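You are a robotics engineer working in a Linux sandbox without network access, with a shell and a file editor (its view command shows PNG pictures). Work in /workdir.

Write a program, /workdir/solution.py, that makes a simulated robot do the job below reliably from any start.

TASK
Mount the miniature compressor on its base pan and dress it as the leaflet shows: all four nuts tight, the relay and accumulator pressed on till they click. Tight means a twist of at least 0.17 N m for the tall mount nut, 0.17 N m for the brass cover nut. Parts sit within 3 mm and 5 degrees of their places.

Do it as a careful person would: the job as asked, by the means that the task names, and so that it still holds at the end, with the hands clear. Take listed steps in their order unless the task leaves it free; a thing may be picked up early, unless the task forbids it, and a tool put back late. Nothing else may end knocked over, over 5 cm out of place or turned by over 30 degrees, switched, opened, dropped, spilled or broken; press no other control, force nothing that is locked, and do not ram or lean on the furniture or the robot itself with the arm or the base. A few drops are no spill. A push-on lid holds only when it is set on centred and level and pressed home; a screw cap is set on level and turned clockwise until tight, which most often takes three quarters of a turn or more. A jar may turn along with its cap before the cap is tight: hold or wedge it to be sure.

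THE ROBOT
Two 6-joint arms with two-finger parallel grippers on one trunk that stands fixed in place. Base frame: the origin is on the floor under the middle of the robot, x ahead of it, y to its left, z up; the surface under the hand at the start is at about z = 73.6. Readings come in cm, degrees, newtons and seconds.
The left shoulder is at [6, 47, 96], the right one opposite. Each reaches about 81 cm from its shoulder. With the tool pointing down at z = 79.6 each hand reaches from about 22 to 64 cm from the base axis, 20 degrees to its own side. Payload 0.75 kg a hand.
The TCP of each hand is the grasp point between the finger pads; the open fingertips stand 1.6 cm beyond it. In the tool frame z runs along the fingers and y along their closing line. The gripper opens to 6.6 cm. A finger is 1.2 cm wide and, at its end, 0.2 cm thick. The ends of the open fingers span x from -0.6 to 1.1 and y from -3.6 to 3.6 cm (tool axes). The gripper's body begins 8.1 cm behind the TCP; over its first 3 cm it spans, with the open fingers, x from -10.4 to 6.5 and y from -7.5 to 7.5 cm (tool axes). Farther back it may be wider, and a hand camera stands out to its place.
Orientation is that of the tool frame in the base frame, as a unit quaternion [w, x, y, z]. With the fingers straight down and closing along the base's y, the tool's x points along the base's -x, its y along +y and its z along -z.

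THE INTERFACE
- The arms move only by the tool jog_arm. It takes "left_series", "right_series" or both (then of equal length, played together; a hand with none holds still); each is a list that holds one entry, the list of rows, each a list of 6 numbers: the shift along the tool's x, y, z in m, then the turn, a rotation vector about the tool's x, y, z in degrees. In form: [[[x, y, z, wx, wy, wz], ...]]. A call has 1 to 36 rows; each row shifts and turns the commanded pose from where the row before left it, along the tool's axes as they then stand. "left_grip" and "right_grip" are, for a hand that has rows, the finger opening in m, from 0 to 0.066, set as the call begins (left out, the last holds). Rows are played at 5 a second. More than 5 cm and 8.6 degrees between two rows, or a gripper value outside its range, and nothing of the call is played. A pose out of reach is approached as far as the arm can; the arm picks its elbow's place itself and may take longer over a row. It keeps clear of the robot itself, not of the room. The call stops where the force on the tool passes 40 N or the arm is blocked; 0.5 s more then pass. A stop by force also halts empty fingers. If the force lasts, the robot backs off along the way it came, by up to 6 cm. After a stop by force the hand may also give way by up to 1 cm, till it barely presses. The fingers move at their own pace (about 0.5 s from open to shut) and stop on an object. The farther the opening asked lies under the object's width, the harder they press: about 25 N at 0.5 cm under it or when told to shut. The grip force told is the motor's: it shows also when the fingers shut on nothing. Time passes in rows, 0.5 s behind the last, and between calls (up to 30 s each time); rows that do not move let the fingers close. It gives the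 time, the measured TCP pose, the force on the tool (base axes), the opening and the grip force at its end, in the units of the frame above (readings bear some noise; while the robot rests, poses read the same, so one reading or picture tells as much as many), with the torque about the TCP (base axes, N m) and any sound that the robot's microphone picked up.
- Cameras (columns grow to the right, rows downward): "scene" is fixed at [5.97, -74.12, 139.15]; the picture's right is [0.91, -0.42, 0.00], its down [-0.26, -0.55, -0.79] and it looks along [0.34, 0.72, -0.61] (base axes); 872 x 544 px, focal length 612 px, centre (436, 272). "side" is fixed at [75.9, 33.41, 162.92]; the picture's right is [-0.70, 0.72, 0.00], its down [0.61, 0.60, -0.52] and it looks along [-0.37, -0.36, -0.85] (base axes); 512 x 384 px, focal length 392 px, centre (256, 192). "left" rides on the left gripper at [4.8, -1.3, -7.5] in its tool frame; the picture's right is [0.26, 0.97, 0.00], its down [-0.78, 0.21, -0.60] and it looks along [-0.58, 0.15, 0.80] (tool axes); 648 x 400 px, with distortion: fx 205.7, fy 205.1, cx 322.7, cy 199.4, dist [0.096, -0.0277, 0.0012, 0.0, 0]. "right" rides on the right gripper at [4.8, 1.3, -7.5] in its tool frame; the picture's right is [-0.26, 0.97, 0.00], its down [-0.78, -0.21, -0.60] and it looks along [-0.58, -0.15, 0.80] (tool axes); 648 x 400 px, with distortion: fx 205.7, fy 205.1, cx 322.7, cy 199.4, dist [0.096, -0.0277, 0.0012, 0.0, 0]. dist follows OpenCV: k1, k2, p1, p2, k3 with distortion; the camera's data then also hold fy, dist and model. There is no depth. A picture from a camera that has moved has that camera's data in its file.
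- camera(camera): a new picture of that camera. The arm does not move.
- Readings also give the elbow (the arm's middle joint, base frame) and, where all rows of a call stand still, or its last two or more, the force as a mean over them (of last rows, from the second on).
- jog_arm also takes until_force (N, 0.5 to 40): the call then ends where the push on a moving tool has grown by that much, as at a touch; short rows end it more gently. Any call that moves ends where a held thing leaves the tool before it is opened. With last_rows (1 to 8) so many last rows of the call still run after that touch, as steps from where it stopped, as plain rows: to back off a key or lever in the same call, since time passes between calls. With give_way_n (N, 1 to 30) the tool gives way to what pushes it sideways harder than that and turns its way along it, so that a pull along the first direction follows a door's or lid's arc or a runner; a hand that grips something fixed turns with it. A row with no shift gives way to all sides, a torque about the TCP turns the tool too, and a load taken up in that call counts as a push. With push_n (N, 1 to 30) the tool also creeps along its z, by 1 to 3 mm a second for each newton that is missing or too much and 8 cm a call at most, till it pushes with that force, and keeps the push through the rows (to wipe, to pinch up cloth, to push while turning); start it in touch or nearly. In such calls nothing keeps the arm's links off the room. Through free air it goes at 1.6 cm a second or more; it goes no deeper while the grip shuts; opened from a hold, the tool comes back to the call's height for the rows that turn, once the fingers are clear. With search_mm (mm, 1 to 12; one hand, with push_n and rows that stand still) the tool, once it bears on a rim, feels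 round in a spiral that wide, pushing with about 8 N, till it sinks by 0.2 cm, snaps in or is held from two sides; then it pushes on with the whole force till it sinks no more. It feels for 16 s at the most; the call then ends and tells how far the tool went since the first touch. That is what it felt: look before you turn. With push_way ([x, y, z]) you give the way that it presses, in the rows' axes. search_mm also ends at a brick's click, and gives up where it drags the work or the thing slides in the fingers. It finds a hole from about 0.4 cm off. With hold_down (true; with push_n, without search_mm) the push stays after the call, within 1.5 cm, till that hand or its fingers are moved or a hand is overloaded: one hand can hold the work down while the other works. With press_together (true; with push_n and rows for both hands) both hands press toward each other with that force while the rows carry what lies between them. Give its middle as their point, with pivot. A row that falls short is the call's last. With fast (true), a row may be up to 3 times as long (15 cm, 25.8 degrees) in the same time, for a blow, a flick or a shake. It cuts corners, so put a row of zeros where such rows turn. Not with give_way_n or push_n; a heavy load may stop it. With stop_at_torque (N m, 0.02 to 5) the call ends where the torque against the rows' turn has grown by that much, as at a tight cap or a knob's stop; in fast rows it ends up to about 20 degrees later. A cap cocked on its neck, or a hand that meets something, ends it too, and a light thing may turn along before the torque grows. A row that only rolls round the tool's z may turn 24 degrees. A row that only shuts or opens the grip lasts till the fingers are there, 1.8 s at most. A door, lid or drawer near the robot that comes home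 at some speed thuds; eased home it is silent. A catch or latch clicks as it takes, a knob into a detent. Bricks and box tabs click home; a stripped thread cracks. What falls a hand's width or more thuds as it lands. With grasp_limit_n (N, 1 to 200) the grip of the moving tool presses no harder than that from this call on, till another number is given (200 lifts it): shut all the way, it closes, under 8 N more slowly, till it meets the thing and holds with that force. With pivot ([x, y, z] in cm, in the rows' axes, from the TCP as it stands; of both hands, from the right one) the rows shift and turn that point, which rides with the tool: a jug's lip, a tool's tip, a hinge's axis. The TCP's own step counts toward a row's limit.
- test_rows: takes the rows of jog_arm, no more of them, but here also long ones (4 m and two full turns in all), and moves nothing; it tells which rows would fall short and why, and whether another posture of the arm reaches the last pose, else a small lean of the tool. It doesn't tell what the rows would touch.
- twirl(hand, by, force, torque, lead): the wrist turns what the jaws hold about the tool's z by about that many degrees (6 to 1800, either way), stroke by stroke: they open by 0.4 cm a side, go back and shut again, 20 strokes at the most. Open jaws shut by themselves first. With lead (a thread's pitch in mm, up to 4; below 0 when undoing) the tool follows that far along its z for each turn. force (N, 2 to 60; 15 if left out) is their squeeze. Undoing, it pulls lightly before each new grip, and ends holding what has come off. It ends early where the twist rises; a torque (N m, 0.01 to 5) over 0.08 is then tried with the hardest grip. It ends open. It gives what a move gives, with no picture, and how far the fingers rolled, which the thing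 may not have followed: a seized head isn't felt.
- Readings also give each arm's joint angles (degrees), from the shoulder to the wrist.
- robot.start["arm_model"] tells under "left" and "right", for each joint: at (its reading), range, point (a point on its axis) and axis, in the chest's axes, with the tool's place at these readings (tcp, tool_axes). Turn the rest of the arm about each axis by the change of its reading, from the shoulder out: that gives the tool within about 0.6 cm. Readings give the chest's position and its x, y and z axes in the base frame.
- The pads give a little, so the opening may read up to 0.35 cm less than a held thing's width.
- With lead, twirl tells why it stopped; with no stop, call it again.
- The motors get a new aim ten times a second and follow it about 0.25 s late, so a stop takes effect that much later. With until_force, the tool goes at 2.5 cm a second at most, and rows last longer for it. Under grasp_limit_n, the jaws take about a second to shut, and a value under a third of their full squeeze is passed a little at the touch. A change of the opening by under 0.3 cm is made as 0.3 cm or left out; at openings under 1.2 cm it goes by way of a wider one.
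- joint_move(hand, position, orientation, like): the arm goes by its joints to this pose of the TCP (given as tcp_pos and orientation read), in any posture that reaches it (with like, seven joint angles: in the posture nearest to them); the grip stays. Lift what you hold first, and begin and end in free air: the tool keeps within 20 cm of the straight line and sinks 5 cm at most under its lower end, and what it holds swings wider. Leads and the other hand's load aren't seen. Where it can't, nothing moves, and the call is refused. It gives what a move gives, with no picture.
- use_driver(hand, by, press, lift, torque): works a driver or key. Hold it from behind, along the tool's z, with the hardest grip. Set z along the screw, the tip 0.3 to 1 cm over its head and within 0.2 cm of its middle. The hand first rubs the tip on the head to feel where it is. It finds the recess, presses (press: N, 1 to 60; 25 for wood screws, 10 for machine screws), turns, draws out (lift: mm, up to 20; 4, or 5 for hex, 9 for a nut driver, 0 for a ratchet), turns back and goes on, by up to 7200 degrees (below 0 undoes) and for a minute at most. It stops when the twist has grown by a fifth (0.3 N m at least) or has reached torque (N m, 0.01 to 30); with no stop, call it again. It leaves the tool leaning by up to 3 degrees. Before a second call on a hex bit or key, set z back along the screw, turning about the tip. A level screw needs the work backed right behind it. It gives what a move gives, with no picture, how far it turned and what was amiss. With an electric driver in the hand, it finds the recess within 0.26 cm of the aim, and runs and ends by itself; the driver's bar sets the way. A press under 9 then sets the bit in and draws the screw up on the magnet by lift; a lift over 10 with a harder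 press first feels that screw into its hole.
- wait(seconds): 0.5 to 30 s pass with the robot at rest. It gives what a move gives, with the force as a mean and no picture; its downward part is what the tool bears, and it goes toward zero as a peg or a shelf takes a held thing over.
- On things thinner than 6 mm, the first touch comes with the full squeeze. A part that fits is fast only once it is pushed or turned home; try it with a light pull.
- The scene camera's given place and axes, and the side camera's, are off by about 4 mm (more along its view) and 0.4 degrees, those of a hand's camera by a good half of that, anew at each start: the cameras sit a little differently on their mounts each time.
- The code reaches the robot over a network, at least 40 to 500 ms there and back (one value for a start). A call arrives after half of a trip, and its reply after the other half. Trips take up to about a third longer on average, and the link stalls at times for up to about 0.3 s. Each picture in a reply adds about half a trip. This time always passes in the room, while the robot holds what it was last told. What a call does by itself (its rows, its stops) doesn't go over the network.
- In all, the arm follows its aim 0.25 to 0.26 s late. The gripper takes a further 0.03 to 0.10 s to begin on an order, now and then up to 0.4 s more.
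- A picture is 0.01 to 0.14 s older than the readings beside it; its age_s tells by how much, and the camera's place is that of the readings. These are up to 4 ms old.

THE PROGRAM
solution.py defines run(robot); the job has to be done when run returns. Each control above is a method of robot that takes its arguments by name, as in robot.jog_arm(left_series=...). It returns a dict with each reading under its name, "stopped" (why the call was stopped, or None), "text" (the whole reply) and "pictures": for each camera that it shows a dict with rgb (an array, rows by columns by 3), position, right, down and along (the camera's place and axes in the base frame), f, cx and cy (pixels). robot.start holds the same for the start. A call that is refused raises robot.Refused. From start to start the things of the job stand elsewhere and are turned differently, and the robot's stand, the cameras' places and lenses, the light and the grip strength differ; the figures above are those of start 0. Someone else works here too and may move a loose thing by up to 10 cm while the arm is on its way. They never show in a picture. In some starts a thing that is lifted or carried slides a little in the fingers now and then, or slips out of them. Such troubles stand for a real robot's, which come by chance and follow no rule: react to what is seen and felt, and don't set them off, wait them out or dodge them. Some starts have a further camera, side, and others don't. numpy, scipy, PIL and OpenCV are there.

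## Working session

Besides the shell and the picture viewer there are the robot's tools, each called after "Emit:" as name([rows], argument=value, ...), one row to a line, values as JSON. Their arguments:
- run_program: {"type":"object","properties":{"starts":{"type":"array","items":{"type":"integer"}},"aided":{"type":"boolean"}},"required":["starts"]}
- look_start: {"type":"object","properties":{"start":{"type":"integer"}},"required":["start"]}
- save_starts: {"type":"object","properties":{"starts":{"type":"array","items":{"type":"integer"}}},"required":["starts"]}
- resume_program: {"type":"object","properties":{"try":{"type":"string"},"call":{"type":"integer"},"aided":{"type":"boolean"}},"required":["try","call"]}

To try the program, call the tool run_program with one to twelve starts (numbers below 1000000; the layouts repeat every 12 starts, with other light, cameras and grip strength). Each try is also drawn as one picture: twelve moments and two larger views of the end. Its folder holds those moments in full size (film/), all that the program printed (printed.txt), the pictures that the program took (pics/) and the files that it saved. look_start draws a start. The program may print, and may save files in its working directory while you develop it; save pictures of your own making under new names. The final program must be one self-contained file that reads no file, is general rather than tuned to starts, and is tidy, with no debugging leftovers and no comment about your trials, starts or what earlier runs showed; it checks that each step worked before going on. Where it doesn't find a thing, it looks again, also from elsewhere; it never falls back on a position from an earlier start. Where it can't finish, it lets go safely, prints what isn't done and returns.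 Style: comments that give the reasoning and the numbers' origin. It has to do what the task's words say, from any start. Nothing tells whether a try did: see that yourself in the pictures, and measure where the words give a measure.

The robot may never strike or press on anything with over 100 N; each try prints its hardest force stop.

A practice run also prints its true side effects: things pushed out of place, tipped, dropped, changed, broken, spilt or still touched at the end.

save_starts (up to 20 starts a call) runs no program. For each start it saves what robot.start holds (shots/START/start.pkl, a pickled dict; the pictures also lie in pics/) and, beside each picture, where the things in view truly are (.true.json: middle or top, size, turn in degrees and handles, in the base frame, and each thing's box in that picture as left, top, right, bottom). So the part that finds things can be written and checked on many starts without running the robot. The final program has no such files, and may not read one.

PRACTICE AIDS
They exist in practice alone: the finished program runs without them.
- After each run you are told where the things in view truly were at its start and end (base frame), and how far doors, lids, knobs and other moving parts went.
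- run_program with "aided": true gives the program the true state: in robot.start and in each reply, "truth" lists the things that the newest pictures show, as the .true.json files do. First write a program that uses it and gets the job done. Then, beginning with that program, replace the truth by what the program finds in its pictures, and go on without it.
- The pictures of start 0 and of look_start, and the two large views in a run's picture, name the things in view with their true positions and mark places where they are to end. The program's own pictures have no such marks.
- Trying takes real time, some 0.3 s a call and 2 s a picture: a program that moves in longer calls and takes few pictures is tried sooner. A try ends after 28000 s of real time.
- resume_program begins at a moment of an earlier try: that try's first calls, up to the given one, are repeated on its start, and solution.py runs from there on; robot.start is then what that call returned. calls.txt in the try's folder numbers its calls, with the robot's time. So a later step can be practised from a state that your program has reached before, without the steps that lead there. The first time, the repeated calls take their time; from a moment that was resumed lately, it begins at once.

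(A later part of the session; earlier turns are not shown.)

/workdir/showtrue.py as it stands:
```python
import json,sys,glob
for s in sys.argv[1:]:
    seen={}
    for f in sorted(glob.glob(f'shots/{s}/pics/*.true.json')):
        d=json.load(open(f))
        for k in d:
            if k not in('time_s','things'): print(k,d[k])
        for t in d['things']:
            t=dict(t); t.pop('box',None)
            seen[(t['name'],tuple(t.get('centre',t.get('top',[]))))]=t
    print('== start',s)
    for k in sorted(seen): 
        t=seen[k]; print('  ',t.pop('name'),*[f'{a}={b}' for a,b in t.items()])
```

View /workdir/start0/pics/000_scene.png

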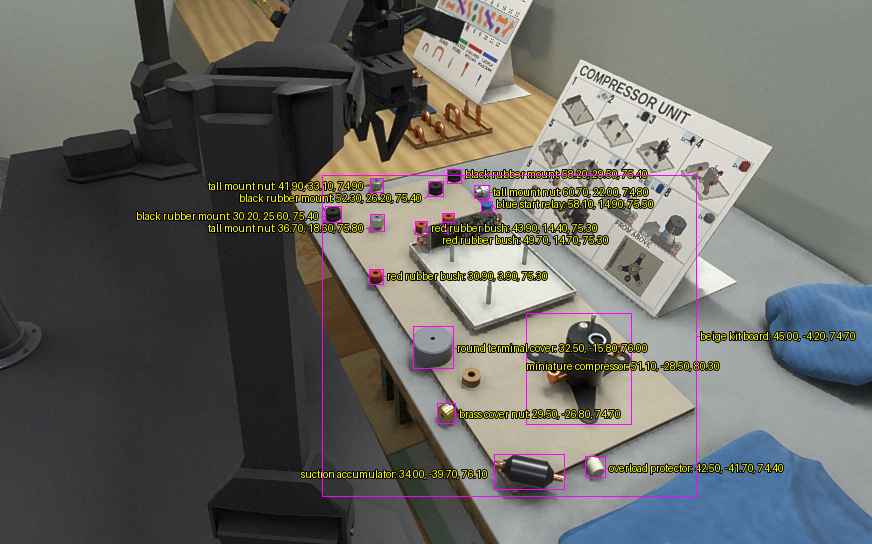

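```bash
cd /workdir/dev && cat lay.py plot.py | head -70; ls *.pkl | tr '\n' ' '; cat ../runs/012_start1/printed.txt | tail -5; cat e9.py
```

```text
import json,glob
exec(open('../src/10_geometry.py').read())
from plot import grid
def things(s):
    seen={}
    for f in sorted(glob.glob(f'../shots/{s}/pics/*.true.json')):
        for t in json.load(open(f))['things']: seen[(t['name'],tuple(t['centre'][:2]))]=t
    return seen
if __name__=='__main__':
  ims=[]
  for L in range(12):
    S=things(L)
    if L<8: S={**things(L+12),**S}
    S=list(S.values())
    b=[t for t in S if 'board' in t['name']]; p=[t for t in S if 'base pan' in t['name']]
    if b: B=pose(rot_z(b[0]['yaw']+90),b[0]['centre'])
    else: B=pose(rot_z(p[0]['yaw']+90),p[0]['centre'])@pose(None,[-4.06,-1.5,0])
    studs=np.array([[-1+7.2*math.cos(a),-1.5+7.2*math.sin(a),0] for a in np.radians([0,120,-120])])
    out=[]
    for h in HANDS:
        sh=np.array([6,-47*MIRROR[h]])
        for x in (-5,-8):
            for y in np.arange(0,30,0.5):
                yy=1.5-MIRROR[h]*y
                if np.linalg.norm(apply(B,studs+[x,yy,0])[:,:2]-sh,axis=1).max()<58.5: break
            out.append((h[0],x,float(yy)))
    print(L,B[:2,3].round(1),round(heading(B[:3,0])),out)
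    k=5; im=np.full((300,520,3),255,np.uint8); Bi=inverse(B)
    def px(p): return (int(260-p[1]*k),int(130-p[0]*k))
    cv2.rectangle(im,px((14.5,36)),px((-14.5,-36)),(100,150,190),1); cv2.rectangle(im,px((13.56,13.5)),px((-5.44,-10.5)),(90,90,90),1)
    cv2.line(im,px((-19,60)),px((-19,-60)),(200,200,200))
    for h in HANDS:
        for r in (59,73): cv2.circle(im,px(apply(Bi,[6,-47*MIRROR[h],0])),r*k,(0,170,0) if r<60 else (170,220,170),1)
    for s in studs: cv2.circle(im,px(s+[4.06,1.5,0]),2,(0,0,0),-1)
    col={'mount nut':(150,150,150),'rubber mount':(0,0,0),'bush':(0,0,220),'relay':(220,0,0),'brass':(0,180,200),'protector':(150,220,220),'terminal':(120,90,90),'compressor':(0,0,0),'accum':(200,0,200)}
    for t in S:
        for n,c in col.items():
            if n in t['name']:
                q=apply(Bi,t['handles'][0] if 'handles' in t and n=='compressor' else t['centre']); cv2.circle(im,px(q),int(k*(t['size'][0]/2 if n!='compressor' else 2.9)),c,-1 if n!='compressor' else 1)
                if n=='compressor':
                    for a,l in ((0,8.5),(120,8.5),(-120,8.5),(180,5.5)): cv2.line(im,px(q),px(q+rot_z(t['yaw']+90-heading(B[:3,0])+a)[:,0]*l),(0,0,0) if l>6 else (0,100,255),3)
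                if t['tilt']: cv2.putText(im,str(int(t['tilt'])),px(q+[1,-1,0]),0,0.4,(255,0,255))
    cv2.putText(im,f'L{L}',(5,15),0,0.5,(0,0,0)); ims.append(im)
  cv2.imwrite('../v/a.png',grid(ims,3))
import numpy as np,cv2
COL=[(200,0,0),(0,0,220),(0,150,0),(0,140,200),(160,0,160),(0,0,0)]
def plot(series,w=520,h=300,title=''):
    im=np.full((h,w,3),255,np.uint8)
    series=[(np.arange(len(s)),np.asarray(s)) if not isinstance(s,tuple) else s for s in series]
    X=np.concatenate([s[0] for s in series]);Y=np.concatenate([s[1] for s in series])
    x0,x1,y0,y1=X.min(),X.max()+1e-9,Y.min(),Y.max()+1e-9
    for k,(x,y) in enumerate(series):
        p=np.c_[45+(x-x0)/(x1-x0)*(w-55),h-20-(y-y0)/(y1-y0)*(h-40)].astype(np.int32)
        cv2.polylines(im,[p],False,COL[k%6],1,cv2.LINE_AA)
        for a in p: cv2.circle(im,tuple(map(int,a)),1,COL[k%6],-1)
    for t,o in((f'{y1:.2f}',(0,24)),(f'{y0:.2f}',(0,h-20)),(f'{x0:.1f}',(45,h-4)),(f'{x1:.1f}',(w-45,h-4)),(title,(w//2,12))): cv2.putText(im,t,o,0,0.4,(0,0,0),1)
    return im
def grid(ims,c):
    ims=list(ims)
    while len(ims)%c: ims.append(0*ims[0])
    return np.vstack([np.hstack(ims[i:i+c]) for i in range(0,len(ims),c)])
bp0.pkl bp1.pkl bp10.pkl bp11.pkl bp2.pkl bp3.pkl bp4.pkl bp5.pkl bp6.pkl bp7.pkl bp8.pkl bp9.pkl close0.pkl room0.pkl room1.pkl room10.pkl room11.pkl room2.pkl room3.pkl room4.pkl room5.pkl room6.pkl room7.pkl room8.pkl room9.pkl PARK=np.array([-10,-15,100,0,95,0.])
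def run(robot):
    global LOG,GAIN,KEEP,REVERSAL,FRICTION_LEAD; LOG=open('log.txt','w')
    robot=Logged(robot)
    arms=[Arm(robot,h) for h in HANDS]; D=[]; rng=np.random.default_rng()
    for a in arms: a.restate(PARK)
    for a in arms:
      for v,(GAIN,KEEP,REVERSAL,FRICTION_LEAD) in enumerate([(0,0.5,0.2,[.08,.75,.44,.15,.24,.15]),(0.5,0.5,0.2,[.08,.75,.44,.15,.24,.15]),(0.5,0.5,0.2,[.08,.9,.1,.1,.1,.1]),(0,1,np.array([.2,.2,1,1,1,1]),[.08,.85,.3,.1,.2,.1])]):
        a.trim[:]=0
        for reach,tilt in ((48,0),(56,0),(66,40)):
            s=MIRROR[a.hand]
            T=pose(rot_z(s*(62+rng.uniform(-20,20)))@rot_y(180-tilt),a.chain.shoulder+rot_z(s*66)@[reach,0,2])
            q=a.chain.solve(T)
            if q is None: continue
            a.restate(q)
            for dz in (-3,-2.5,-0.7,-2,3):
                T=shifted(T,UP*dz); q0=a.q; a.glide(T,0.5); m=a.miss(T); rec=(q0,a.command,a.q); n=a.settle(T)
                D.append((v,reach,dz,n,m@rot_z(s*66),a.miss(T),rec))
      a.restate(PARK)
    pickle.dump(D,open('d.pkl','wb'))
```

```bash
cd /workdir/dev && python3 lay.py; python3 ../showtrue.py 2>/dev/null; cd ..; python3 showtrue.py 1 | cut -c1-200
```

```text
0 [45.  -4.2] 2 [('l', -5, 10.0), ('l', -8, 7.5), ('r', -5, 1.0), ('r', -8, 1.5)]
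1 [56.7 -1.5] 11 [('l', -5, 18.0), ('l', -8, 15.0), ('r', -5, -28.0), ('r', -8, -19.0)]
2 [54.1 -8.1] 7 [('l', -5, 22.0), ('l', -8, 19.0), ('r', -5, -8.5), ('r', -8, -2.5)]
3 [52.7 -8.3] 6 [('l', -5, 21.0), ('l', -8, 18.0), ('r', -5, -5.0), ('r', -8, 0.0)]
4 [ 47.2 -14.8] -13 [('l', -5, 31.0), ('l', -8, 26.5), ('r', -5, 1.5), ('r', -8, 1.5)]
5 [54.3 -1.1] 11 [('l', -5, 15.0), ('l', -8, 12.5), ('r', -5, -23.0), ('r', -8, -13.0)]
6 [ 45.9 -10.9] -4 [('l', -5, 19.5), ('l', -8, 16.0), ('r', -5, 1.5), ('r', -8, 1.5)]
7 [ 46.  -14.2] -14 [('l', -5, 31.0), ('l', -8, 24.5), ('r', -5, 1.5), ('r', -8, 1.5)]
8 [46.3 -4.1] -7 [('l', -5, 13.5), ('l', -8, 9.5), ('r', -5, 0.0), ('r', -8, 1.5)]
9 [43.2  2.3] 8 [('l', -5, 3.0), ('l', -8, 2.0), ('r', -5, -5.0), ('r', -8, -1.5)]
10 [46.6 -6.4] -12 [('l', -5, 19.0), ('l', -8, 13.5), ('r', -5, 1.0), ('r', -8, 1.5)]
11 [59.8 -0.1] 14 [('l', -5, 20.0), ('l', -8, 17.0), ('r', -5, -28.0), ('r', -8, -28.0)]
== start 1
   beige kit board centre=[56.7, -1.5, 75.1] size=[72.0, 29.0, 2.3] yaw=-79.0 tilt=0 foot_top_z=[74.0, 76.3]
   black rubber mount centre=[56.8, 25.2, 75.8] size=[3.0, 3.0, 1.8] yaw=-173.0 tilt=0 foot_top_z=[74.9, 76.7]
   black rubber mount centre=[57.5, 16.5, 75.8] size=[3.0, 3.0, 1.8] yaw=96.0 tilt=0 foot_top_z=[74.9, 76.7]
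   black rubber mount centre=[63.8, 18.4, 75.8] size=[3.0, 3.0, 1.8] yaw=-166.0 tilt=0 foot_top_z=[74.9, 76.7]
   blue start relay centre=[36.8, 16.2, 75.0] size=[2.1, 2.1, 2.1] yaw=117.0 tilt=91 foot_top_z=[73.7, 76.4]
   brass cover nut centre=[41.8, -15.6, 74.8] size=[2.4, 2.4, 1.6] yaw=-165.0 tilt=0 foot_top_z=[74.0, 75.6]
   miniature compressor centre=[66.5, -24.5, 80.7] size=[15.2, 14.6, 11.6] yaw=-79.0 tilt=0 foot_top_z=[74.9, 86.5] handles=[[65.2, -24.8, 80.4]]
   overload protector centre=[43.1, -25.0, 75.0] size=[1.7, 1.7, 2.0] yaw=82.0 tilt=0 foot_top_z=[74.0, 76.0]
   red rubber bush centre=[39.7, 26.7, 75.7] size=[2.3, 2.3, 1.6] yaw=148.0 tilt=0 foot_top_z=[74.9, 76.5]
   red rubber bush centre=[48.1, 33.0, 75.7] size=[2.3, 2.3, 1.6] yaw=-131.0 tilt=0 foot_top_z=[74.9, 76.5]
   red rubber bush centre=[65.3, 24.5, 75.7] size=[2.3, 2.3, 1.6] yaw=41.0 tilt=0 foot_top_z=[74.9, 76.5]
   round terminal cover centre=[50.4, -35.8, 76.4] size=[5.8, 5.8, 3.0] yaw=159.0 tilt=0 foot_top_z=[74.9, 77.9]
   suction accumulator centre=[44.8, -7.0, 76.5] size=[3.2, 3.2, 8.2] yaw=0.0 tilt=90 foot_top_z=[74.9, 78.1]
   tall mount nut centre=[49.4, 20.8, 76.2] size=[2.5, 2.5, 2.6] yaw=90.0 tilt=0 foot_top_z=[74.9, 77.5]
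   tall mount nut centre=[53.4, 35.7, 75.3] size=[2.5, 2.5, 2.6] yaw=-14.0 tilt=0 foot_top_z=[74.0, 76.6]
   tall mount nut centre=[64.1, 32.9, 76.2] size=[2.5, 2.5, 2.6] yaw=-28.0 tilt=0 foot_top_z=[74.9, 77.5]
```

View /workdir/v/a.png

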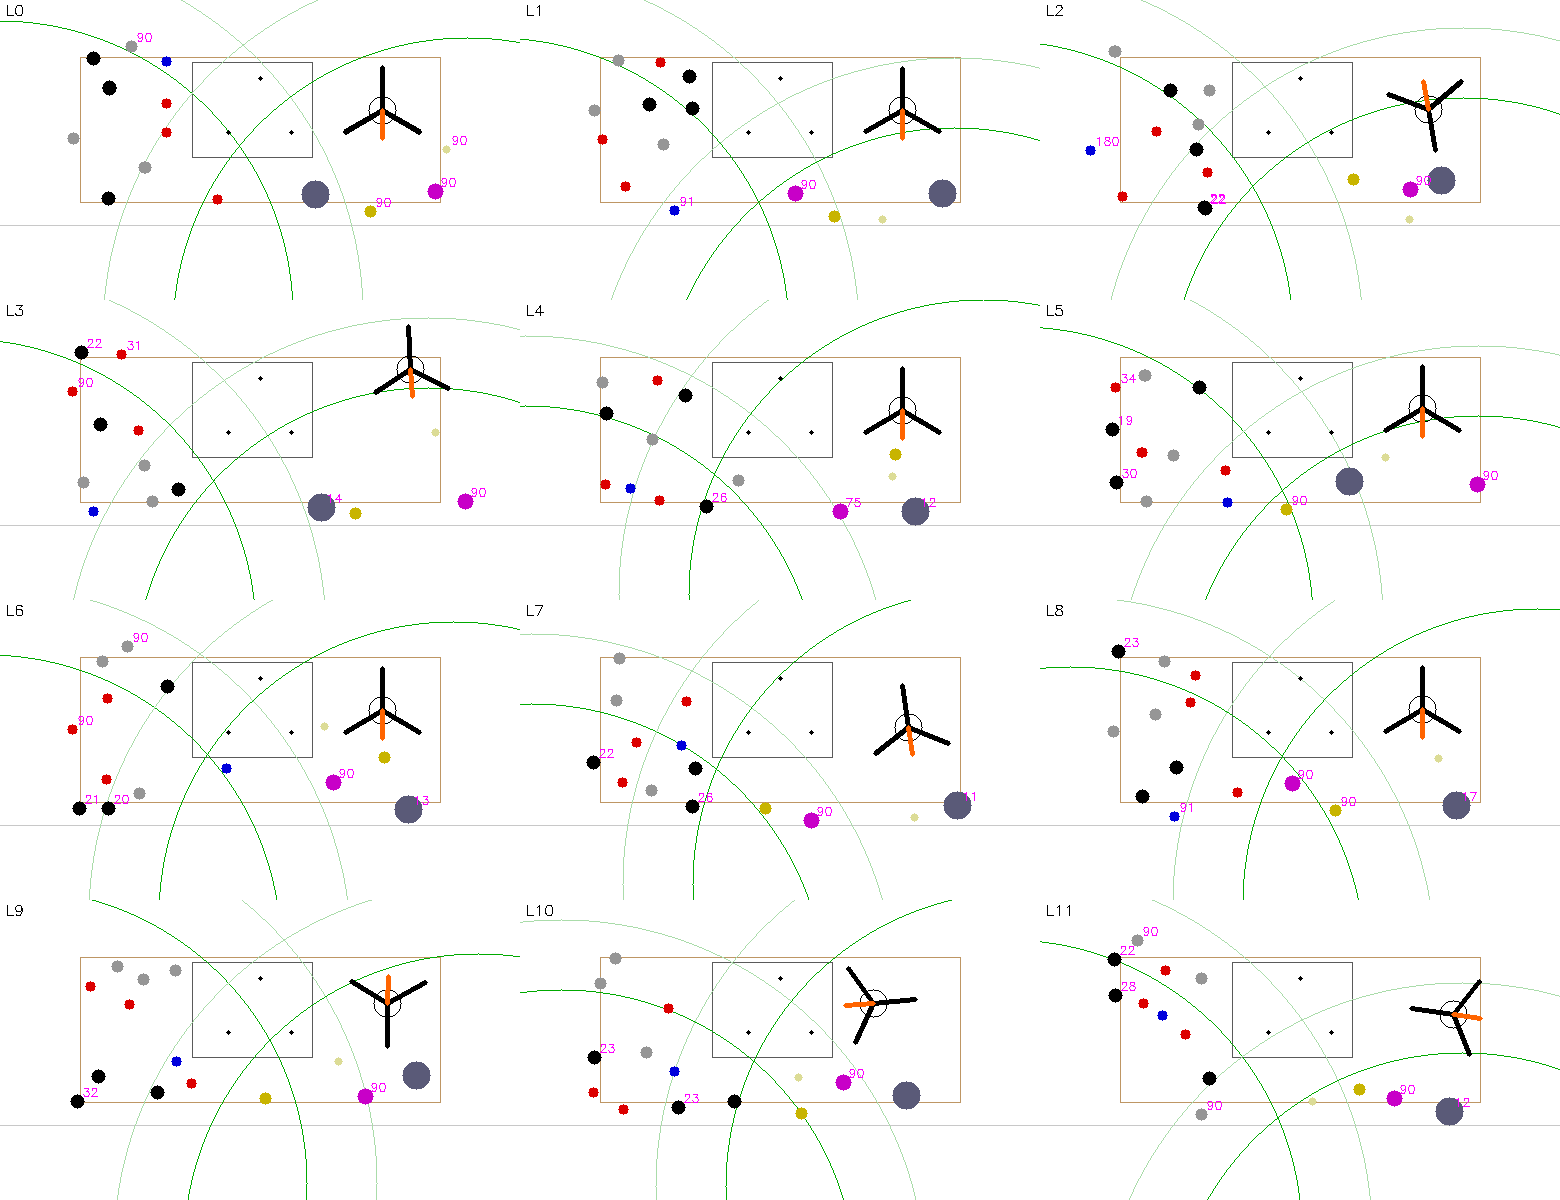

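```bash
cd /workdir && for r in 005 006 007 008 010 011; do echo == $r; tail -n 22 runs/${r}_start0/solution.py | cut -c1-220 | grep -i -n "drag\|pull\|pan" ; done; grep -l -i "drag\|pull" dev/e*.py; ls runs/007_start0 runs/008_start0
```

```text
== 005
== 006
== 007
== 008
== 010
== 011
runs/007_start0:
calls.txt
film
film.png
pics
printed.txt
shots.pkl
solution.py

runs/008_start0:
calls.txt
film
film.png
pics
printed.txt
solution.py
```

```bash
cd /workdir && tail -n 28 runs/008_start0/solution.py | cut -c1-240; cut -c1-200 runs/008_start0/printed.txt | tail -n 30; for r in 010 011; do tail -n 12 runs/${r}_start0/solution.py | cut -c1-200; done
```

```text
    def go(s, h, T, step=3.0, quiet=False, **kw):
        rows = rows_between(s.cmd[h], T, step)
        while rows:
            s.r = r = s.robot.jog_arm(**{h+"_series":[rows[:36]]}, **kw); rows = rows[36:]
        s.cmd[h] = T
        M = read_pose(r,h)
        if not quiet or r['stopped']: print(h, M[:3,3].round(2), 'err', (M[:3,3]-T[:3,3]).round(2), rvec(M[:3,:3]@T[:3,:3].T).round(2), r['stopped'], r[h+'_force'], r[h+'_gripper_width'], r['clock'])
        return r
    def pic(s, c):
        r = s.robot.camera(camera=c); p = dict(r['pictures'][c]); p['rgb'] = cv2.imencode('.png',p['rgb'])[1]
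        s.shots.append(dict(cam=c, pic=p, truth=r.get('truth'), cmd=dict(s.cmd), r={k:v for k,v in s.r.items() if k not in('pictures','truth')}))
        return r
    def save(s): pickle.dump(s.shots, open('shots.pkl','wb'))
def run(robot):
    g = Rig(robot)
    g.go("left", pose(tool_R(-20), [25,40,108]))
    h="right"
    R=tool_R(90)
    g.go(h, pose(R, [39.6,-4,92]), right_grip=0.04)
    g.go(h, pose(R, [39.4,-4,80]))
    g.go(h, pose(R, [39.4,-4,76.9]),step=0.3)
    g.go(h, g.cmd[h], right_grip=0.0)
    for x in (36,34,32,30,28,26):
        g.go(h, pose(R, [x,-4,77.8]),step=0.3)
    g.go(h, g.meas(h))
    g.go(h, g.meas(h), right_grip=0.04)
    g.go(h, pose(R, [29,-4,90]))
    g.pic('scene')
left [ 25.01  40.11 108.01] err [0.01 0.11 0.01] [-0.58 -0.01  0.19] None [2.8, -0.6, 0.6] 6.61 2.6
right [39.52 -4.01 92.14] err [-0.08 -0.01  0.14] [ 0.16  0.   -0.16] None [-4.1, -5.3, -1.4] 3.99 5.8
right [39.67 -3.92 80.62] err [0.27 0.08 0.62] [ 0.41 -0.24 -0.16] None [1.3, 0.8, 1.6] 3.99 7.3
right [39.68 -3.78 77.57] err [0.28 0.22 0.67] [ 0.41 -0.24 -0.16] None [1.2, 0.0, 1.7] 3.99 10.1
right [39.53 -3.71 77.5 ] err [0.13 0.29 0.6 ] [ 0.41 -0.08 -1.46] None [-1.7, -1.7, 10.0] 0.3 11.1
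right [38.43 -4.78 77.49] err [ 2.43 -0.78 -0.31] [ 0.81 -1.13 -1.62] None [14.0, 8.4, -2.7] 0.3 14.2
right [37.14 -5.23 77.48] err [ 3.14 -1.23 -0.32] [ 0.24 -1.05 -2.43] None [16.3, 9.6, -1.9] 0.3 16.1
right [35.59 -5.56 77.44] err [ 3.59 -1.56 -0.36] [-0.08 -1.22 -3.32] None [15.9, 7.6, -2.5] 0.3 18.1
right [34.04 -5.71 77.42] err [ 4.04 -1.71 -0.38] [-0.16 -1.3  -3.97] None [17.8, 5.9, -3.5] 0.3 20.1
right [31.92 -5.78 77.35] err [ 3.92 -1.78 -0.45] [-0.41 -1.05 -4.7 ] None [15.7, 5.8, -2.4] 0.3 22.0
right [30.02 -5.75 77.32] err [ 4.02 -1.75 -0.48] [-0.57 -1.05 -5.19] None [14.9, 3.6, -2.1] 0.3 24.0
right [30.04 -5.77 77.32] err [ 0.02 -0.02  0.  ] [ 0.01 -0.   -0.72] None [-2.0, -5.5, -1.7] 0.3 25.0
right [30.07 -5.72 77.32] err [0.03 0.05 0.  ] [ 0.16 -0.01  0.24] None [-1.2, -3.2, 1.0] 3.99 25.9
right [28.81 -4.25 88.68] err [-0.19 -0.25 -1.32] [-1.22  0.41 -0.49] None [0.3, -0.2, -3.8] 3.99 27.5
    for a in arms:
        for reach,tilt,yaw in ((44,0,0),(56,0,40),(66,40,0)):
            s=MIRROR[a.hand]
            T=pose(rot_z(s*(62+yaw))@rot_y(180-tilt),a.chain.shoulder+rot_z(s*62)@[reach,0,2])
            q=a.chain.solve(T)
            if q is None: continue
            a.restate(q)
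            for dz in (-3,0,0,-2,0,-1,-1,-1,3,0,-2,0):
                T=shifted(T,UP*dz); a.glide(T,0.6)
                log(a.hand,reach,dz,a.miss(T),rotvec(a.tool[:3,:3]@T[:3,:3].T),a.q-a.joints_for(T),a.friction.ravel())
        a.restate(PARK)
    print(robot.last['text'])
    arms=[Arm(robot,h) for h in HANDS]; D=[]
    for a in arms: a.restate(PARK)
    a=arms[1]; s=1
    T=pose(rot_z(s*(62+20))@rot_y(180),a.chain.shoulder+rot_z(s*62)@[55,0,-6])
    q0=a.chain.solve(T); a.restate(q0)
    tri=np.r_[np.arange(0,8),np.arange(8,-8,-1),np.arange(-8,9)]
    for step in ([0.04,0,0.15,0,0,0.1],[0,0.2,0,0.08,0,0],[0,0,0,0,0.08,0]):
        for k in tri:
            r=a.play([q0+k*np.array(step)]); q1=a.q.copy()
            r2=a.play([a.command]*2)
            D.append((a.command-q0,q1-q0,a.q-q0,np.array(r2['right_joint angles'])[MOVING_JOINTS]-q0))
    pickle.dump(np.array(D),open('d.pkl','wb'))
```

```bash
cd /workdir && ./lg 021_start7 | grep -v '^# ' | cut -c1-170 | head -70; ./lg 025_start7 | grep -v '^# ' | cut -c1-200 | head -12;  tail -n 22 runs/024_start7/solution.py | cut -c1-250
```

```text
 refit compressor [ 0.05 0.01 -0.01] [-0.01 0.07 -0.36] 0.72 510 snap1
LEG protector [ 22.72 -36.44 75.27] right [ 0.17 0. -0.98] goal [ 48.84 -16.93 87.37] [ 0.01 -0. 1. ] cpu 1.11
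 refit protector [ 0.21 0.18 -0. ] [-0.13 0.31 -0. ] 0.59 61 snap2
 take miss [-0.01 -0.07 -0.1 ]
 refit protector [ 0. -0.02 -0.04] [0.01 0.31 0. ] 0.71 39 snap3
 refit protector [ 0.08 0. -0.06] [-0.7 1.66 -0.1 ] 0.76 37 snap4
 refit compressor [-0.03 -0. 0. ] [-0. -0. 0.06] 0.67 88 snap5
above [0.04 0.04 1.23]
CHECKPOINT above protector 492 cpu 1.37
h 0.65 [ 0.11 -0.15 0.75] [3.5 1. 2.9] 1.54 ([48.6, -16.7, 88.1], 2)
h 0.35 [ 0.11 -0.13 0.58] [2. 0.4 6.9] 1.54 ([48.6, -16.7, 87.9], 2)
search [0.09 0.11 0.06] [0.1 1.2 5.9] ([48.6, -16.4, 87.4], 2)
 refit protector [-0.01 -0.03 -0.17] [-0.04 -0.52 0.01] 0.74 39 snap6
[ 0.06 -1.4 8.68] ([48.6, -16.4, 87.4], 93.0, 2, {}) ([50.1, -15.3, 84.3], -104.0, 0, {'handles': [[48.9, -15.0, 84.0]]})
CHECKPOINT protector 498 cpu 1.49
 refit compressor [-0. 0.01 -0.01] [-0.05 -0.03 -0.04] 0.58 362 snap7
LEG relay [48.3 5.26 76.58] left [-0.17 0. -0.98] stop [37.8 -0.47 76.5 ] [ 0. -0. 1.] cpu 2.07
 refit relay [-0.02 0. -0. ] [ 0.03 0.05 -0. ] 0.73 56 snap8
 take miss [ 0.02 -0.08 0.07]
 refit relay [-0.02 0.01 0.07] [ 0.66 0.7 -0.13] 0.76 36 snap9
 set down miss [0.09 0.02 0.09]
LEG relay [37.89 -0.45 76.59] right [-0.17 0. -0.98] goal [ 49.56 -14.01 87.41] [ 0.01 -0. 1. ] cpu 2.54
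 refit relay [ 0.1 0.03 -0. ] [-0.12 0.15 -0. ] 0.75 55 snap10
 take miss [ 0.01 0.06 -0.09]
 refit relay [-0.04 -0.02 0. ] [-0.82 1.57 0.16] 0.72 39 snap11
 refit relay [-0.06 -0. 0.06] [-0.06 3.17 0.02] 0.75 36 snap12
 refit compressor [ 0.01 -0.01 0. ] [ 0. 0. -0.03] 0.66 164 snap13
above [ 0.05 -0.01 1.14]
CHECKPOINT above relay 538 cpu 2.75
h 0.70 [ 0.1 -0.03 0.69] [-3. -1.4 0.1] 1.99 ([49.3, -13.7, 88.0], 5)
h 0.40 [ 0.1 -0.05 0.63] [-1.8 -1.8 2.5] 1.99 ([49.3, -13.7, 88.0], 5)
h 0.10 [ 0.14 -0.01 0.53] [-2.3 -1.1 12.2] 1.99 ([49.3, -13.6, 87.9], 4)
h -0.20 [0.13 0.01 0.5 ] [-5.1 -2.6 13.3] 1.99 ([49.3, -13.6, 87.9], 4)
h -0.50 [0.2 0.05 0.45] [-4.6 -3.5 14.8] 1.99 ([49.3, -13.6, 87.8], 2)
h -0.80 [0.14 0.1 0.29] [-6.3 -4.9 16. ] 1.99 ([49.2, -13.6, 87.7], 0)
h -1.10 [0.17 0.11 0.23] [-8.8 -5.7 18.5] 1.99 ([49.3, -13.5, 87.6], 1)
h -1.40 [0.2 0.17 0.17] [-6.7 -5.3 20.4] 1.99 ([49.3, -13.5, 87.6], 6)
h -1.70 [0.24 0.17 0.03] [-8.9 -6.8 20.4] 1.99 ([49.3, -13.5, 87.4], 7)
 refit relay [-0. 0.03 -0.04] [-0.47 -0.06 -0.02] 0.70 30 snap14
[0.14 1.72 8.85] ([49.3, -13.5, 87.4], 90.0, 7, {}) ([50.2, -15.3, 84.3], -104.0, 0, {'handles': [[48.9, -15.0, 84.0]]})
CHECKPOINT relay 551 cpu 2.84
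 refit compressor [0.04 0.03 0.01] [-0.13 0.04 -0.24] 0.64 325 snap15
LEG cover [ 22.82 -45.18 76.46] right [ 0.34 0. -0.94] goal [ 49.24 -15.43 87.87] [ 0.01 -0. 1. ] cpu 3.34
 refit cover [0.12 0.04 0.01] [-0.11 -0.09 -0.11] 0.55 50 snap16
 take miss [ 0.08 0.01 -0.12]
 refit cover [-0.02 -0.01 -0.09] [ 0.05 -1.62 0.02] 0.67 44 snap17
 refit cover [ 0.04 0. -0.08] [0.12 0.58 0.05] 0.75 44 snap18
 refit compressor [ 0.14 -0.13 -0. ] [0. 0. 0.07] 0.69 13 snap19
above [ 0. -0.02 4.2 ]
CHECKPOINT above terminal 572 cpu 3.54
h 3.80 [0.03 0.07 3.66] [-2.9 -2.3 -0.3] 5.63 ([49.1, -15.1, 91.6], 1)
h 3.50 [-0.05 -0.03 3.17] [3.3 4.4 1. ] 5.63 ([49.0, -15.2, 91.1], 1)
h 3.20 [0.03 0.09 3.14] [2.9 2.1 1.1] 5.63 ([49.1, -15.1, 91.0], 0)
h 2.90 [0.05 0. 2.87] [0.3 0. 1.1] 5.63 ([49.1, -15.1, 90.8], 1)
h 2.60 [-0.08 -0.09 2.27] [-5.4 -5.4 -0.9] 5.63 ([49.0, -15.2, 90.1], 1)
h 2.30 [-0. 0. 2.05] [4.5 4.6 0.1] 5.63 ([49.1, -15.1, 89.9], 1)
h 2.00 [0.05 0.11 1.99] [6.2 7.1 2.5] 5.63 ([49.1, -15.1, 89.9], 0)
h 1.70 [-0.02 0.16 1.73] [3.4 5. 0.6] 5.63 ([49.0, -15.0, 89.6], 1)
h 1.40 [-0.09 0.16 1.39] [-1.7 -0.5 1.4] 5.63 ([49.0, -15.0, 89.3], 1)
h 1.10 [-0.01 0.16 1.09] [0.3 1.1 2.1] 5.63 ([49.0, -15.0, 89.0], 1)
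h 0.80 [0.02 0.17 0.87] [-1.8 -0.2 4.1] 5.63 ([49.1, -15.0, 88.8], 0)
h 0.50 [-0.05 0.15 0.42] [-1.2 -0.4 1.1] 5.63 ([49.0, -15.0, 88.3], 1)
h 0.20 [-0.06 0.14 0.15] [-1.3 -1.4 0.3] 5.63 ([49.0, -15.0, 88.0], 1)
h -0.10 [-0.11 0.15 -0.1 ] [-4.6 -2.8 2.7] 5.63 ([48.9, -15.0, 87.8], 1)
h -0.40 [-0.02 0.19 -0.1 ] [-3.7 -2. 7.1] 5.63 ([49.0, -15.0, 87.8], 0)
 refit cover [-0.04 -0.07 -0.01] [-0.08 0.46 0. ] 0.66 44 snap20
[-0.12 0.08 9.21] ([49.0, -15.0, 87.8], -89.0, 0, {}) ([50.2, -15.3, 84.3], -104.0, 0, {'handles': [[48.9, -15.0, 84.0]]})
CHECKPOINT terminal 591 cpu 3.65
LEG brass nut [31.82 -7.9 75.33] right [ 0. 0. -1.] goal [ 49.4 -15.57 90.16] [ 0.01 -0. 1. ] cpu 4.07
 refit brass nut [ 0.02 0.02 -0. ] [ 0.1 -0.17 0. ] 0.63 64 snap21
on 20.19 [ 49.45 -15.39 92.23] [-0.7 -0.7 9.3] [-0.04 -0.01 0.03] 2.24 ([48.9, -15.0, 91.2], 29.0, 3)
started 80.70 [ 49.37 -15.46 92.31] [-4.1 -2.8 -0.4] [ 0.02 -0.04 0. ] 2.24 ([48.8, -14.8, 90.9], -30.0, 4)
open 80.83 [ 49.2 -15.35 92.5 ] [0.7 0.6 0.1] [-0.03 0.08 -0.01] 3.33 ([58.3, -15.2, 77.8], -10.0, 88)
centred 80.70 [ 49.3 -15.49 91.82] [ 0.8 0.9 -1.5] [ 0.08 -0.1 0.03] 3.33 ([58.3, -15.2, 77.8], -10.0, 88)
back -89.54 [ 49.29 -15.48 91.87] [ 2.1 1.5 -1.5] [0.01 0.01 0.01] 3.33 ([58.3, -15.2, 77.8], -10.0, 88)
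0 89.27 [ 49.36 -15.38 92.03] [-0.3 0.1 -2.1] [ 0. -0.08 0.02] 0.00 ([58.3, -15.2, 77.8], -10.0, 88)
back -89.86 [ 49.47 -15.47 92.01] [ 5.4 3.7 -0.3] [-0.05 0. -0.01] 3.30 ([58.3, -15.2, 77.8], -10.0, 88)
1 89.82 [ 49.36 -15.42 92.02] [ 0.8 1.1 -0.8] [-0.02 -0.03 0.01] 0.00 ([58.3, -15.2, 77.8], -10.0, 88)
back -89.81 [ 49.38 -15.45 91.98] [7.3 5. 0.8] [-0.07 0.13 0.04] 3.30 ([58.3, -15.2, 77.8], -10.0, 88)
2 89.73 [ 49.39 -15.43 91.93] [ 6. 5.8 -0.1] [-0.07 0.06 0.01] 0.00 ([58.3, -15.2, 77.8], -10.0, 88)
back -89.54 [ 49.38 -15.42 91.9 ] [ 4.9 4.5 -0.6] [-0.01 0.04 -0.03] 3.30 ([58.3, -15.2, 77.8], -10.0, 88)
3 89.40 [ 49.39 -15.44 92.13] [6.6 4.8 0.5] [-0.09 0.11 0.06] 0.00 ([58.3, -15.2, 77.8], -10.0, 88)
def roll(a,by,still=0,opening=None,pace=24,**o):
    n=math.ceil(abs(by)/pace)
    if opening is not None: o[a.hand+'_grip']=opening/100
    r=a.note(a.robot.jog_arm(**{a.hand+'_series':[[[0]*6]*still+[[0,0,0,0,0,by/n]]*n]},**o)); a.command[5]+=by*MIRROR[a.hand]
    return r
def run(robot):
    J=begin(robot,'021_start7/ck_551.pkl'); R=J.room
    c=near(J,COMPRESSOR,[0,0]); a=J.arms[1]; m=near(J,RELAY,[0,0]); name='relay'
    V=J.look_round(c.at+8*UP,c,3,13); c.T=J.refit(c,V,[.2,.2,.05,.3,.3,1]).T; log(truth(J,name,c.at))
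    m.T=J.refit(m,V,[.3,.3,.3,8,8,8]).T; m.T=J.refit(m,V,[.3,.3,.3,8,8,8]).T; log(inverse(c.T)@m.T); dump_views(V,T=m.T,C=c.T)
    tool=c.T@pose(rot_y(180),[0,1.5,9.9])@pose(None,[-.32,0,-1.6]); pt=np.array([.32,0,1.6])
    J.travel(a,shifted(tool,UP*4)); a.set_opening(0.8)
    a.glide(shifted(tool,UP*.5),0.3); a.settle(shifted(tool,UP*.5),pt); log('above',a.miss(tool,pt),truth(J,name,c.at)[::2])
    a.glide(shifted(tool,UP*-0.1),0.2,free=False); log('touch',a.miss(tool,pt),truth(J,name,c.at)[::2])
    K=np.array([63,260,270,80,100,9.]); D=[]
    for f in list(range(5,36,5))+[20,10,0]:
        q=a.joints_for(tool)
        tau=a.jacobian(q,pt)[:3].T@(-f*UP)*0.573
        r=a.follow([q+np.degrees(tau/K)]*4,free=False)
        log(f,a.miss(tool,pt),rotvec(inverse(tool)@a.tool),a.force,truth(J,name,c.at)[::2],truth(J,'miniat',c.at)[::2])
        J.refit(c,[a.look()],[.3,.3,.3,1,1,1])
    a.glide(shifted(tool,UP*4),0.5); log(truth(J,name,c.at))
```

```bash
cd /workdir && ./lg 019_start7 | grep -v '^# .*[0-9] $' | cut -c1-190 | tail -n 42 | head -34; tail -n 14 runs/019_start7/solution.py | cut -c1-220
```

```text
 REFUSED j row 36 steps farther than a row can; nothing moved
    m=near(J,ACCUMULATOR,[0,0]); V=J.look_round(m.at,m); T=m.T
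    for R_ in (rot_x(0),rot_x(180)):
        m.T=T@pose(R_); f=J.refit(m,V,[.3,.3,.3,3,3,3]); log('acc',f.gain,f.support)
    m.T=f.T
    for kind,name,seat,entry in ((ACCUMULATOR,'accum',[-5.1,0,6.4],1.05),(PROTECTOR,'protector',[0,-1.5,9.0],0.45),(RELAY,'relay',[0,1.5,8.85],0.7)):
        m=near(J,kind,[0,0])
        a,tool,pt=hover(J,m,c,pose(None,seat),entry,most_lean=56 if kind is ACCUMULATOR else 25)
        checkpoint(J,'above '+name)
        for h in np.arange(entry,-2.1,-0.3):
            r=a.glide(shifted(tool,UP*h),0.2,start=shifted(tool,UP*(h+.3)),free=False); log('h',h,a.miss(tool,pt),a.force,a.opening,truth(J,name,c.at)[::2])
            if a.force[2]>(28 if kind in(ACCUMULATOR,RELAY) else 18) or r['stopped']: break
        a.glide(a.tool,free=False)
        J.let_go(a,5,1.0); m.T=J.refit(m,[a.look()],[.3,.3,.3,2,2,2]).T; log(apply(inverse(c.T),m.at),truth(J,name,c.at),truth(J,'miniat',c.at))
        checkpoint(J,name)
```

```bash
cd /workdir && ./lg 018_start7 | grep -v '^# ' | cut -c1-190 | tail -n 48; tail -n 20 runs/018_start7/solution.py | cut -c1-220; ./lg 021_start7 494 496 | cut -c1-500;  ./lg 024_start7 | grep -v '^# \|refit' | cut -c1-150 | tail -12
```

```text
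 refit relay [-0.01 0.05 -0.01] [-0.08 -0.09 -0. ] 0.67 56 snap11
 take miss [-0. 0.08 0.04]
 refit relay [-0.13 0.02 0.26] [-0.23 0.85 0.04] 0.74 33 snap12
 set down miss [-0.15 0.06 -0.19]
LEG relay [37.64 -0.41 76.31] right [-0.17 0. -0.98] goal [ 49.58 -14.17 87.42] [ 0. -0. 1.] cpu 2.98
 refit relay [ 0.04 0.24 -0. ] [-0.19 0.03 0. ] 0.79 55 snap13
 take miss [-0.04 -0.04 0.09]
 refit relay [-0.1 -0.04 -0.15] [-0.06 1.94 0.02] 0.71 37 snap14
 refit relay [-0.07 -0.02 0.12] [ 0.59 1.24 -0.13] 0.76 32 snap15
 refit compressor [ 0.01 0.03 -0. ] [-0. 0. -0.27] 0.53 159 snap16
above [-0.03 0.22 1.24]
CHECKPOINT above relay 524 cpu 3.22
h 0.70 [0.17 0.2 0.99] [-0.7 3.8 2.8] 1.96 ([49.2, -13.7, 88.7], 4)
h 0.40 [0.27 0.12 0.77] [1.3 3.7 2.1] 1.96 ([49.3, -13.8, 88.4], 3)
h 0.10 [0.33 0.08 0.46] [2.6 4. 3.5] 1.96 ([49.4, -13.8, 88.1], 3)
h -0.20 [0.36 0.08 0.36] [0.8 2.7 6.3] 1.96 ([49.4, -13.8, 88.0], 3)
h -0.50 [0.4 0.08 0.35] [-1. 2. 12.9] 1.96 ([49.4, -13.8, 88.0], 3)
h -0.80 [0.43 0.09 0.33] [-5. -0.9 17.7] 1.96 ([49.4, -13.8, 88.0], 3)
h -1.10 [0.48 0.11 0.33] [-4.8 -0.5 18.1] 1.96 ([49.5, -13.8, 88.0], 2)
h -1.40 [0.59 0.18 0.27] [-5.5 -2.2 20.5] 1.96 ([49.6, -13.8, 88.0], 2)
h -1.70 [0.61 0.19 0.26] [-6.8 -3.6 23.7] 1.96 ([49.6, -13.8, 88.0], 2)
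h -2.00 [0.65 0.2 0.23] [-8.7 -4.7 24.9] 1.96 ([49.6, -13.8, 88.0], 3)
 refit relay [ 0.48 -0.56 -0.36] [0.37 0.21 0.02] 0.47 30 snap17
[1.11 1.26 8.76] ([49.9, -14.0, 87.9], 86.0, 34, {}) ([50.2, -15.4, 84.3], -104.0, 0, {'handles': [[48.9, -15.0, 84.0]]})
CHECKPOINT relay 538 cpu 3.32
LEG cover [ 22.82 -45.18 76.46] right [ 0.34 0. -0.94] goal [ 49.26 -15.44 87.87] [ 0. -0. 1.] cpu 3.63
 refit cover [0.09 0.06 0. ] [ 0.08 -0.06 0.04] 0.60 50 snap18
 take miss [ 0. 0.09 -0.03]
 refit cover [-0.22 -0.01 0.03] [ 0.29 -1.31 0.11] 0.64 44 snap19
 refit cover [ 0.17 0. -0.15] [0. 0.25 0. ] 0.79 44 snap20
 refit compressor [ 0.27 -0.35 0. ] [0. 0. 0.] 0.78 9 snap21
above [-0.04 -0. 4.15]
CHECKPOINT above terminal 555 cpu 3.82
h 3.80 [0.05 0.15 3.9 ] [-1.5 -1.3 -2.4] 5.63 ([49.2, -15.2, 91.7], 1)
h 3.50 [0.18 0.11 3.73] [-0.1 0.9 -1.6] 5.63 ([49.4, -15.2, 91.6], 1)
h 3.20 [0.2 0.12 3.67] [4.7 2.1 0.5] 5.63 ([49.4, -15.2, 91.5], 1)
h 2.90 [0.15 0.03 2.97] [-3.6 -2.2 0.8] 5.63 ([49.4, -15.3, 90.8], 1)
h 2.60 [0.24 0.12 2.8 ] [2.2 1.1 0.4] 5.63 ([49.4, -15.2, 90.6], 1)
h 2.30 [0.16 0.13 2.49] [7.5 3.7 0.5] 5.63 ([49.3, -15.2, 90.3], 1)
h 2.00 [0.15 0.11 2.23] [ 3.9 2.2 -0.6] 5.63 ([49.3, -15.2, 90.1], 1)
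h 1.70 [0.19 0.1 2.04] [-1.3 -0.5 0.1] 5.63 ([49.4, -15.2, 89.8], 1)
h 1.40 [0.31 0.08 1.8 ] [-3.2 -1.1 0.4] 5.63 ([49.5, -15.3, 89.6], 1)
h 1.10 [0.22 0.11 1.3 ] [ 0.7 -0.1 1.5] 5.63 ([49.4, -15.2, 89.1], 1)
h 0.80 [0.18 0.1 1.1 ] [-6.5 -4.2 3.5] 5.63 ([49.4, -15.2, 88.9], 1)
h 0.50 [0.29 0.15 1.09] [ 0.8 -1.3 8.5] 5.63 ([49.5, -15.2, 88.9], 1)
 refit cover [ 0.3 0.02 -0.24] [-0.26 0.37 0. ] 0.43 50 snap22
[ 0.59 0.41 10.15] ([49.4, -15.0, 88.7], 96.0, 22, {}) ([50.2, -15.4, 84.3], -104.0, 0, {'handles': [[48.9, -15.0, 84.0]]})
CHECKPOINT terminal 571 cpu 3.90
def roll(a,by,still=0,opening=None,pace=24,**o):
    n=math.ceil(abs(by)/pace)
    if opening is not None: o[a.hand+'_grip']=opening/100
    r=a.note(a.robot.jog_arm(**{a.hand+'_series':[[[0]*6]*still+[[0,0,0,0,0,by/n]]*n]},**o)); a.command[5]+=by*MIRROR[a.hand]
    return r
def run(robot):
    J=begin(robot,'017_start7/ck_411.pkl'); R=J.room; a=J.arms[1]; m=a.held
    J.let_go(a,3,0.7); m.T=R.pan.T@pose(None,STUD_CIRCLE+FEET[2]+UP*6.1)
    c=near(J,COMPRESSOR,[0,0]); D=[]
    for kind,name,seat,entry in ((ACCUMULATOR,'accum',[-5.1,0,6.3],1.05),(PROTECTOR,'protector',[0,-1.5,8.8],0.6),(RELAY,'relay',[0,1.35,8.85],0.7),(COVER,'terminal',[0,0,9.3],3.8)):
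        m=near(J,kind,[0,0])
        a,tool,pt=hover(J,m,c,pose(None,seat),entry,most_lean=56 if kind is ACCUMULATOR else 25)
        checkpoint(J,'above '+name)
        for h in np.arange(entry,-2.1,-0.3):
            r=a.glide(shifted(tool,UP*h),0.2,start=shifted(tool,UP*(h+.3)),free=False); log('h',h,a.miss(tool,pt),a.force,a.opening,truth(J,name,c.at)[::2])
            D.append((a.command-a.q-GRAVITY_LEAD*gravity_loads(a.q),-(a.jacobian(a.q,np.zeros(3))*np.array([[.573]*3+[1]*3]).T).T@np.r_[a.force,a.moment]))
            if a.force[2]>(28 if kind in(ACCUMULATOR,RELAY) else 8) or r['stopped']: break
        a.glide(a.tool,free=False)
        J.let_go(a,5,1.0); m.T=J.refit(m,[a.look()],[.3,.3,.3,2,2,2]).T; log(apply(inverse(c.T),m.at),truth(J,name,c.at),truth(J,'miniat',c.at))
        checkpoint(J,name); pickle.dump(D,open('d.pkl','wb'))
# 494 j r 4 982.80 [48.39, -16.32, 89.27] F [2.0, 0.4, 6.9] w 1.54 33.10 
h 0.35 [ 0.11 -0.13 0.58] [2. 0.4 6.9] 1.54 ([48.6, -16.7, 87.9], 2)
# 495 j r 2 {'push_n': 10, 'search_mm': 2, 'push_way': [-0.121, 0.008, 0.992]} 1000.00 [48.38, -16.07, 88.75] F [0.1, 1.2, 5.9] w 1.54 33.00 stopped in row 2 (right hand): it sank and bears again, or is held from two sides; the commanded pose is now the measured one | the right tool went since the first touch: [-0.02, 0.28, -0.53] | stopped in row 2 (right hand): it sank and bears again, or is held from two sides; the commanded pose is now the measured one
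search [0.09 0.11 0.06] [0.1 1.2 5.9] ([48.6, -16.4, 87.4], 2)
# 496 j r 4 {'right_grip': 0.027} 1002.10 [48.41, -16.05, 88.71] F [3.4, 2.5, 0.8] w 2.66 0.00 
touch [0.14 0.06 0.17] ([49.2, -13.6, 87.4], 3)
5 [0.14 0.05 0.16] [-0.31 -0.24 -0.14] [2.1 1.4 9.1] ([49.2, -13.6, 87.4], 3) ([50.1, -15.3, 84.3], 0)
10 [0.16 0.07 0.09] [-0.32 -0.35 -0.14] [ 2.9 1.7 13.9] ([49.2, -13.6, 87.4], 0) ([50.1, -15.3, 84.3], 0)
15 [0.17 0.05 0.04] [-0.32 -0.35 -0.14] [ 8.1 7.2 20.1] ([49.2, -13.6, 87.3], 0) ([50.1, -15.3, 84.3], 0)
20 [0.17 0.02 0.05] [-0.34 -0.46 -0.03] [ 1.5 0.7 21. ] ([49.2, -13.6, 87.3], 0) ([50.1, -15.3, 84.3], 0)
25 [0.16 0.02 0.04] [-0.21 -0.37 -0.03] [-0.3 -0.8 25.2] ([49.2, -13.6, 87.3], 0) ([50.1, -15.3, 84.3], 0)
30 [0.18 0.01 0.03] [-0.23 -0.48 -0.03] [ 7.5 4. 34.3] ([49.2, -13.6, 87.3], 0) ([50.1, -15.3, 84.3], 0)
35 [0.16 0.01 0.03] [-0.21 -0.37 -0.03] [ 0.9 0.7 36.2] ([49.2, -13.6, 87.3], 0) ([50.1, -15.3, 84.3], 0)
20 [0.15 0.01 0.04] [-0.21 -0.37 0.09] [ 4.7 3.7 24.3] ([49.2, -13.6, 87.3], 0) ([50.1, -15.3, 84.3], 0)
10 [0.13 0.02 0.05] [-0.31 -0.24 0.09] [ 1.1 0.7 14.2] ([49.2, -13.6, 87.3], 0) ([50.1, -15.3, 84.3], 0)
0 [0.13 0.02 0.05] [-0.31 -0.24 0.09] [5.7 3.9 8.5] ([49.2, -13.6, 87.3], 0) ([50.1, -15.3, 84.3], 0)
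([49.2, -13.6, 87.3], 91.0, 0, {})
```

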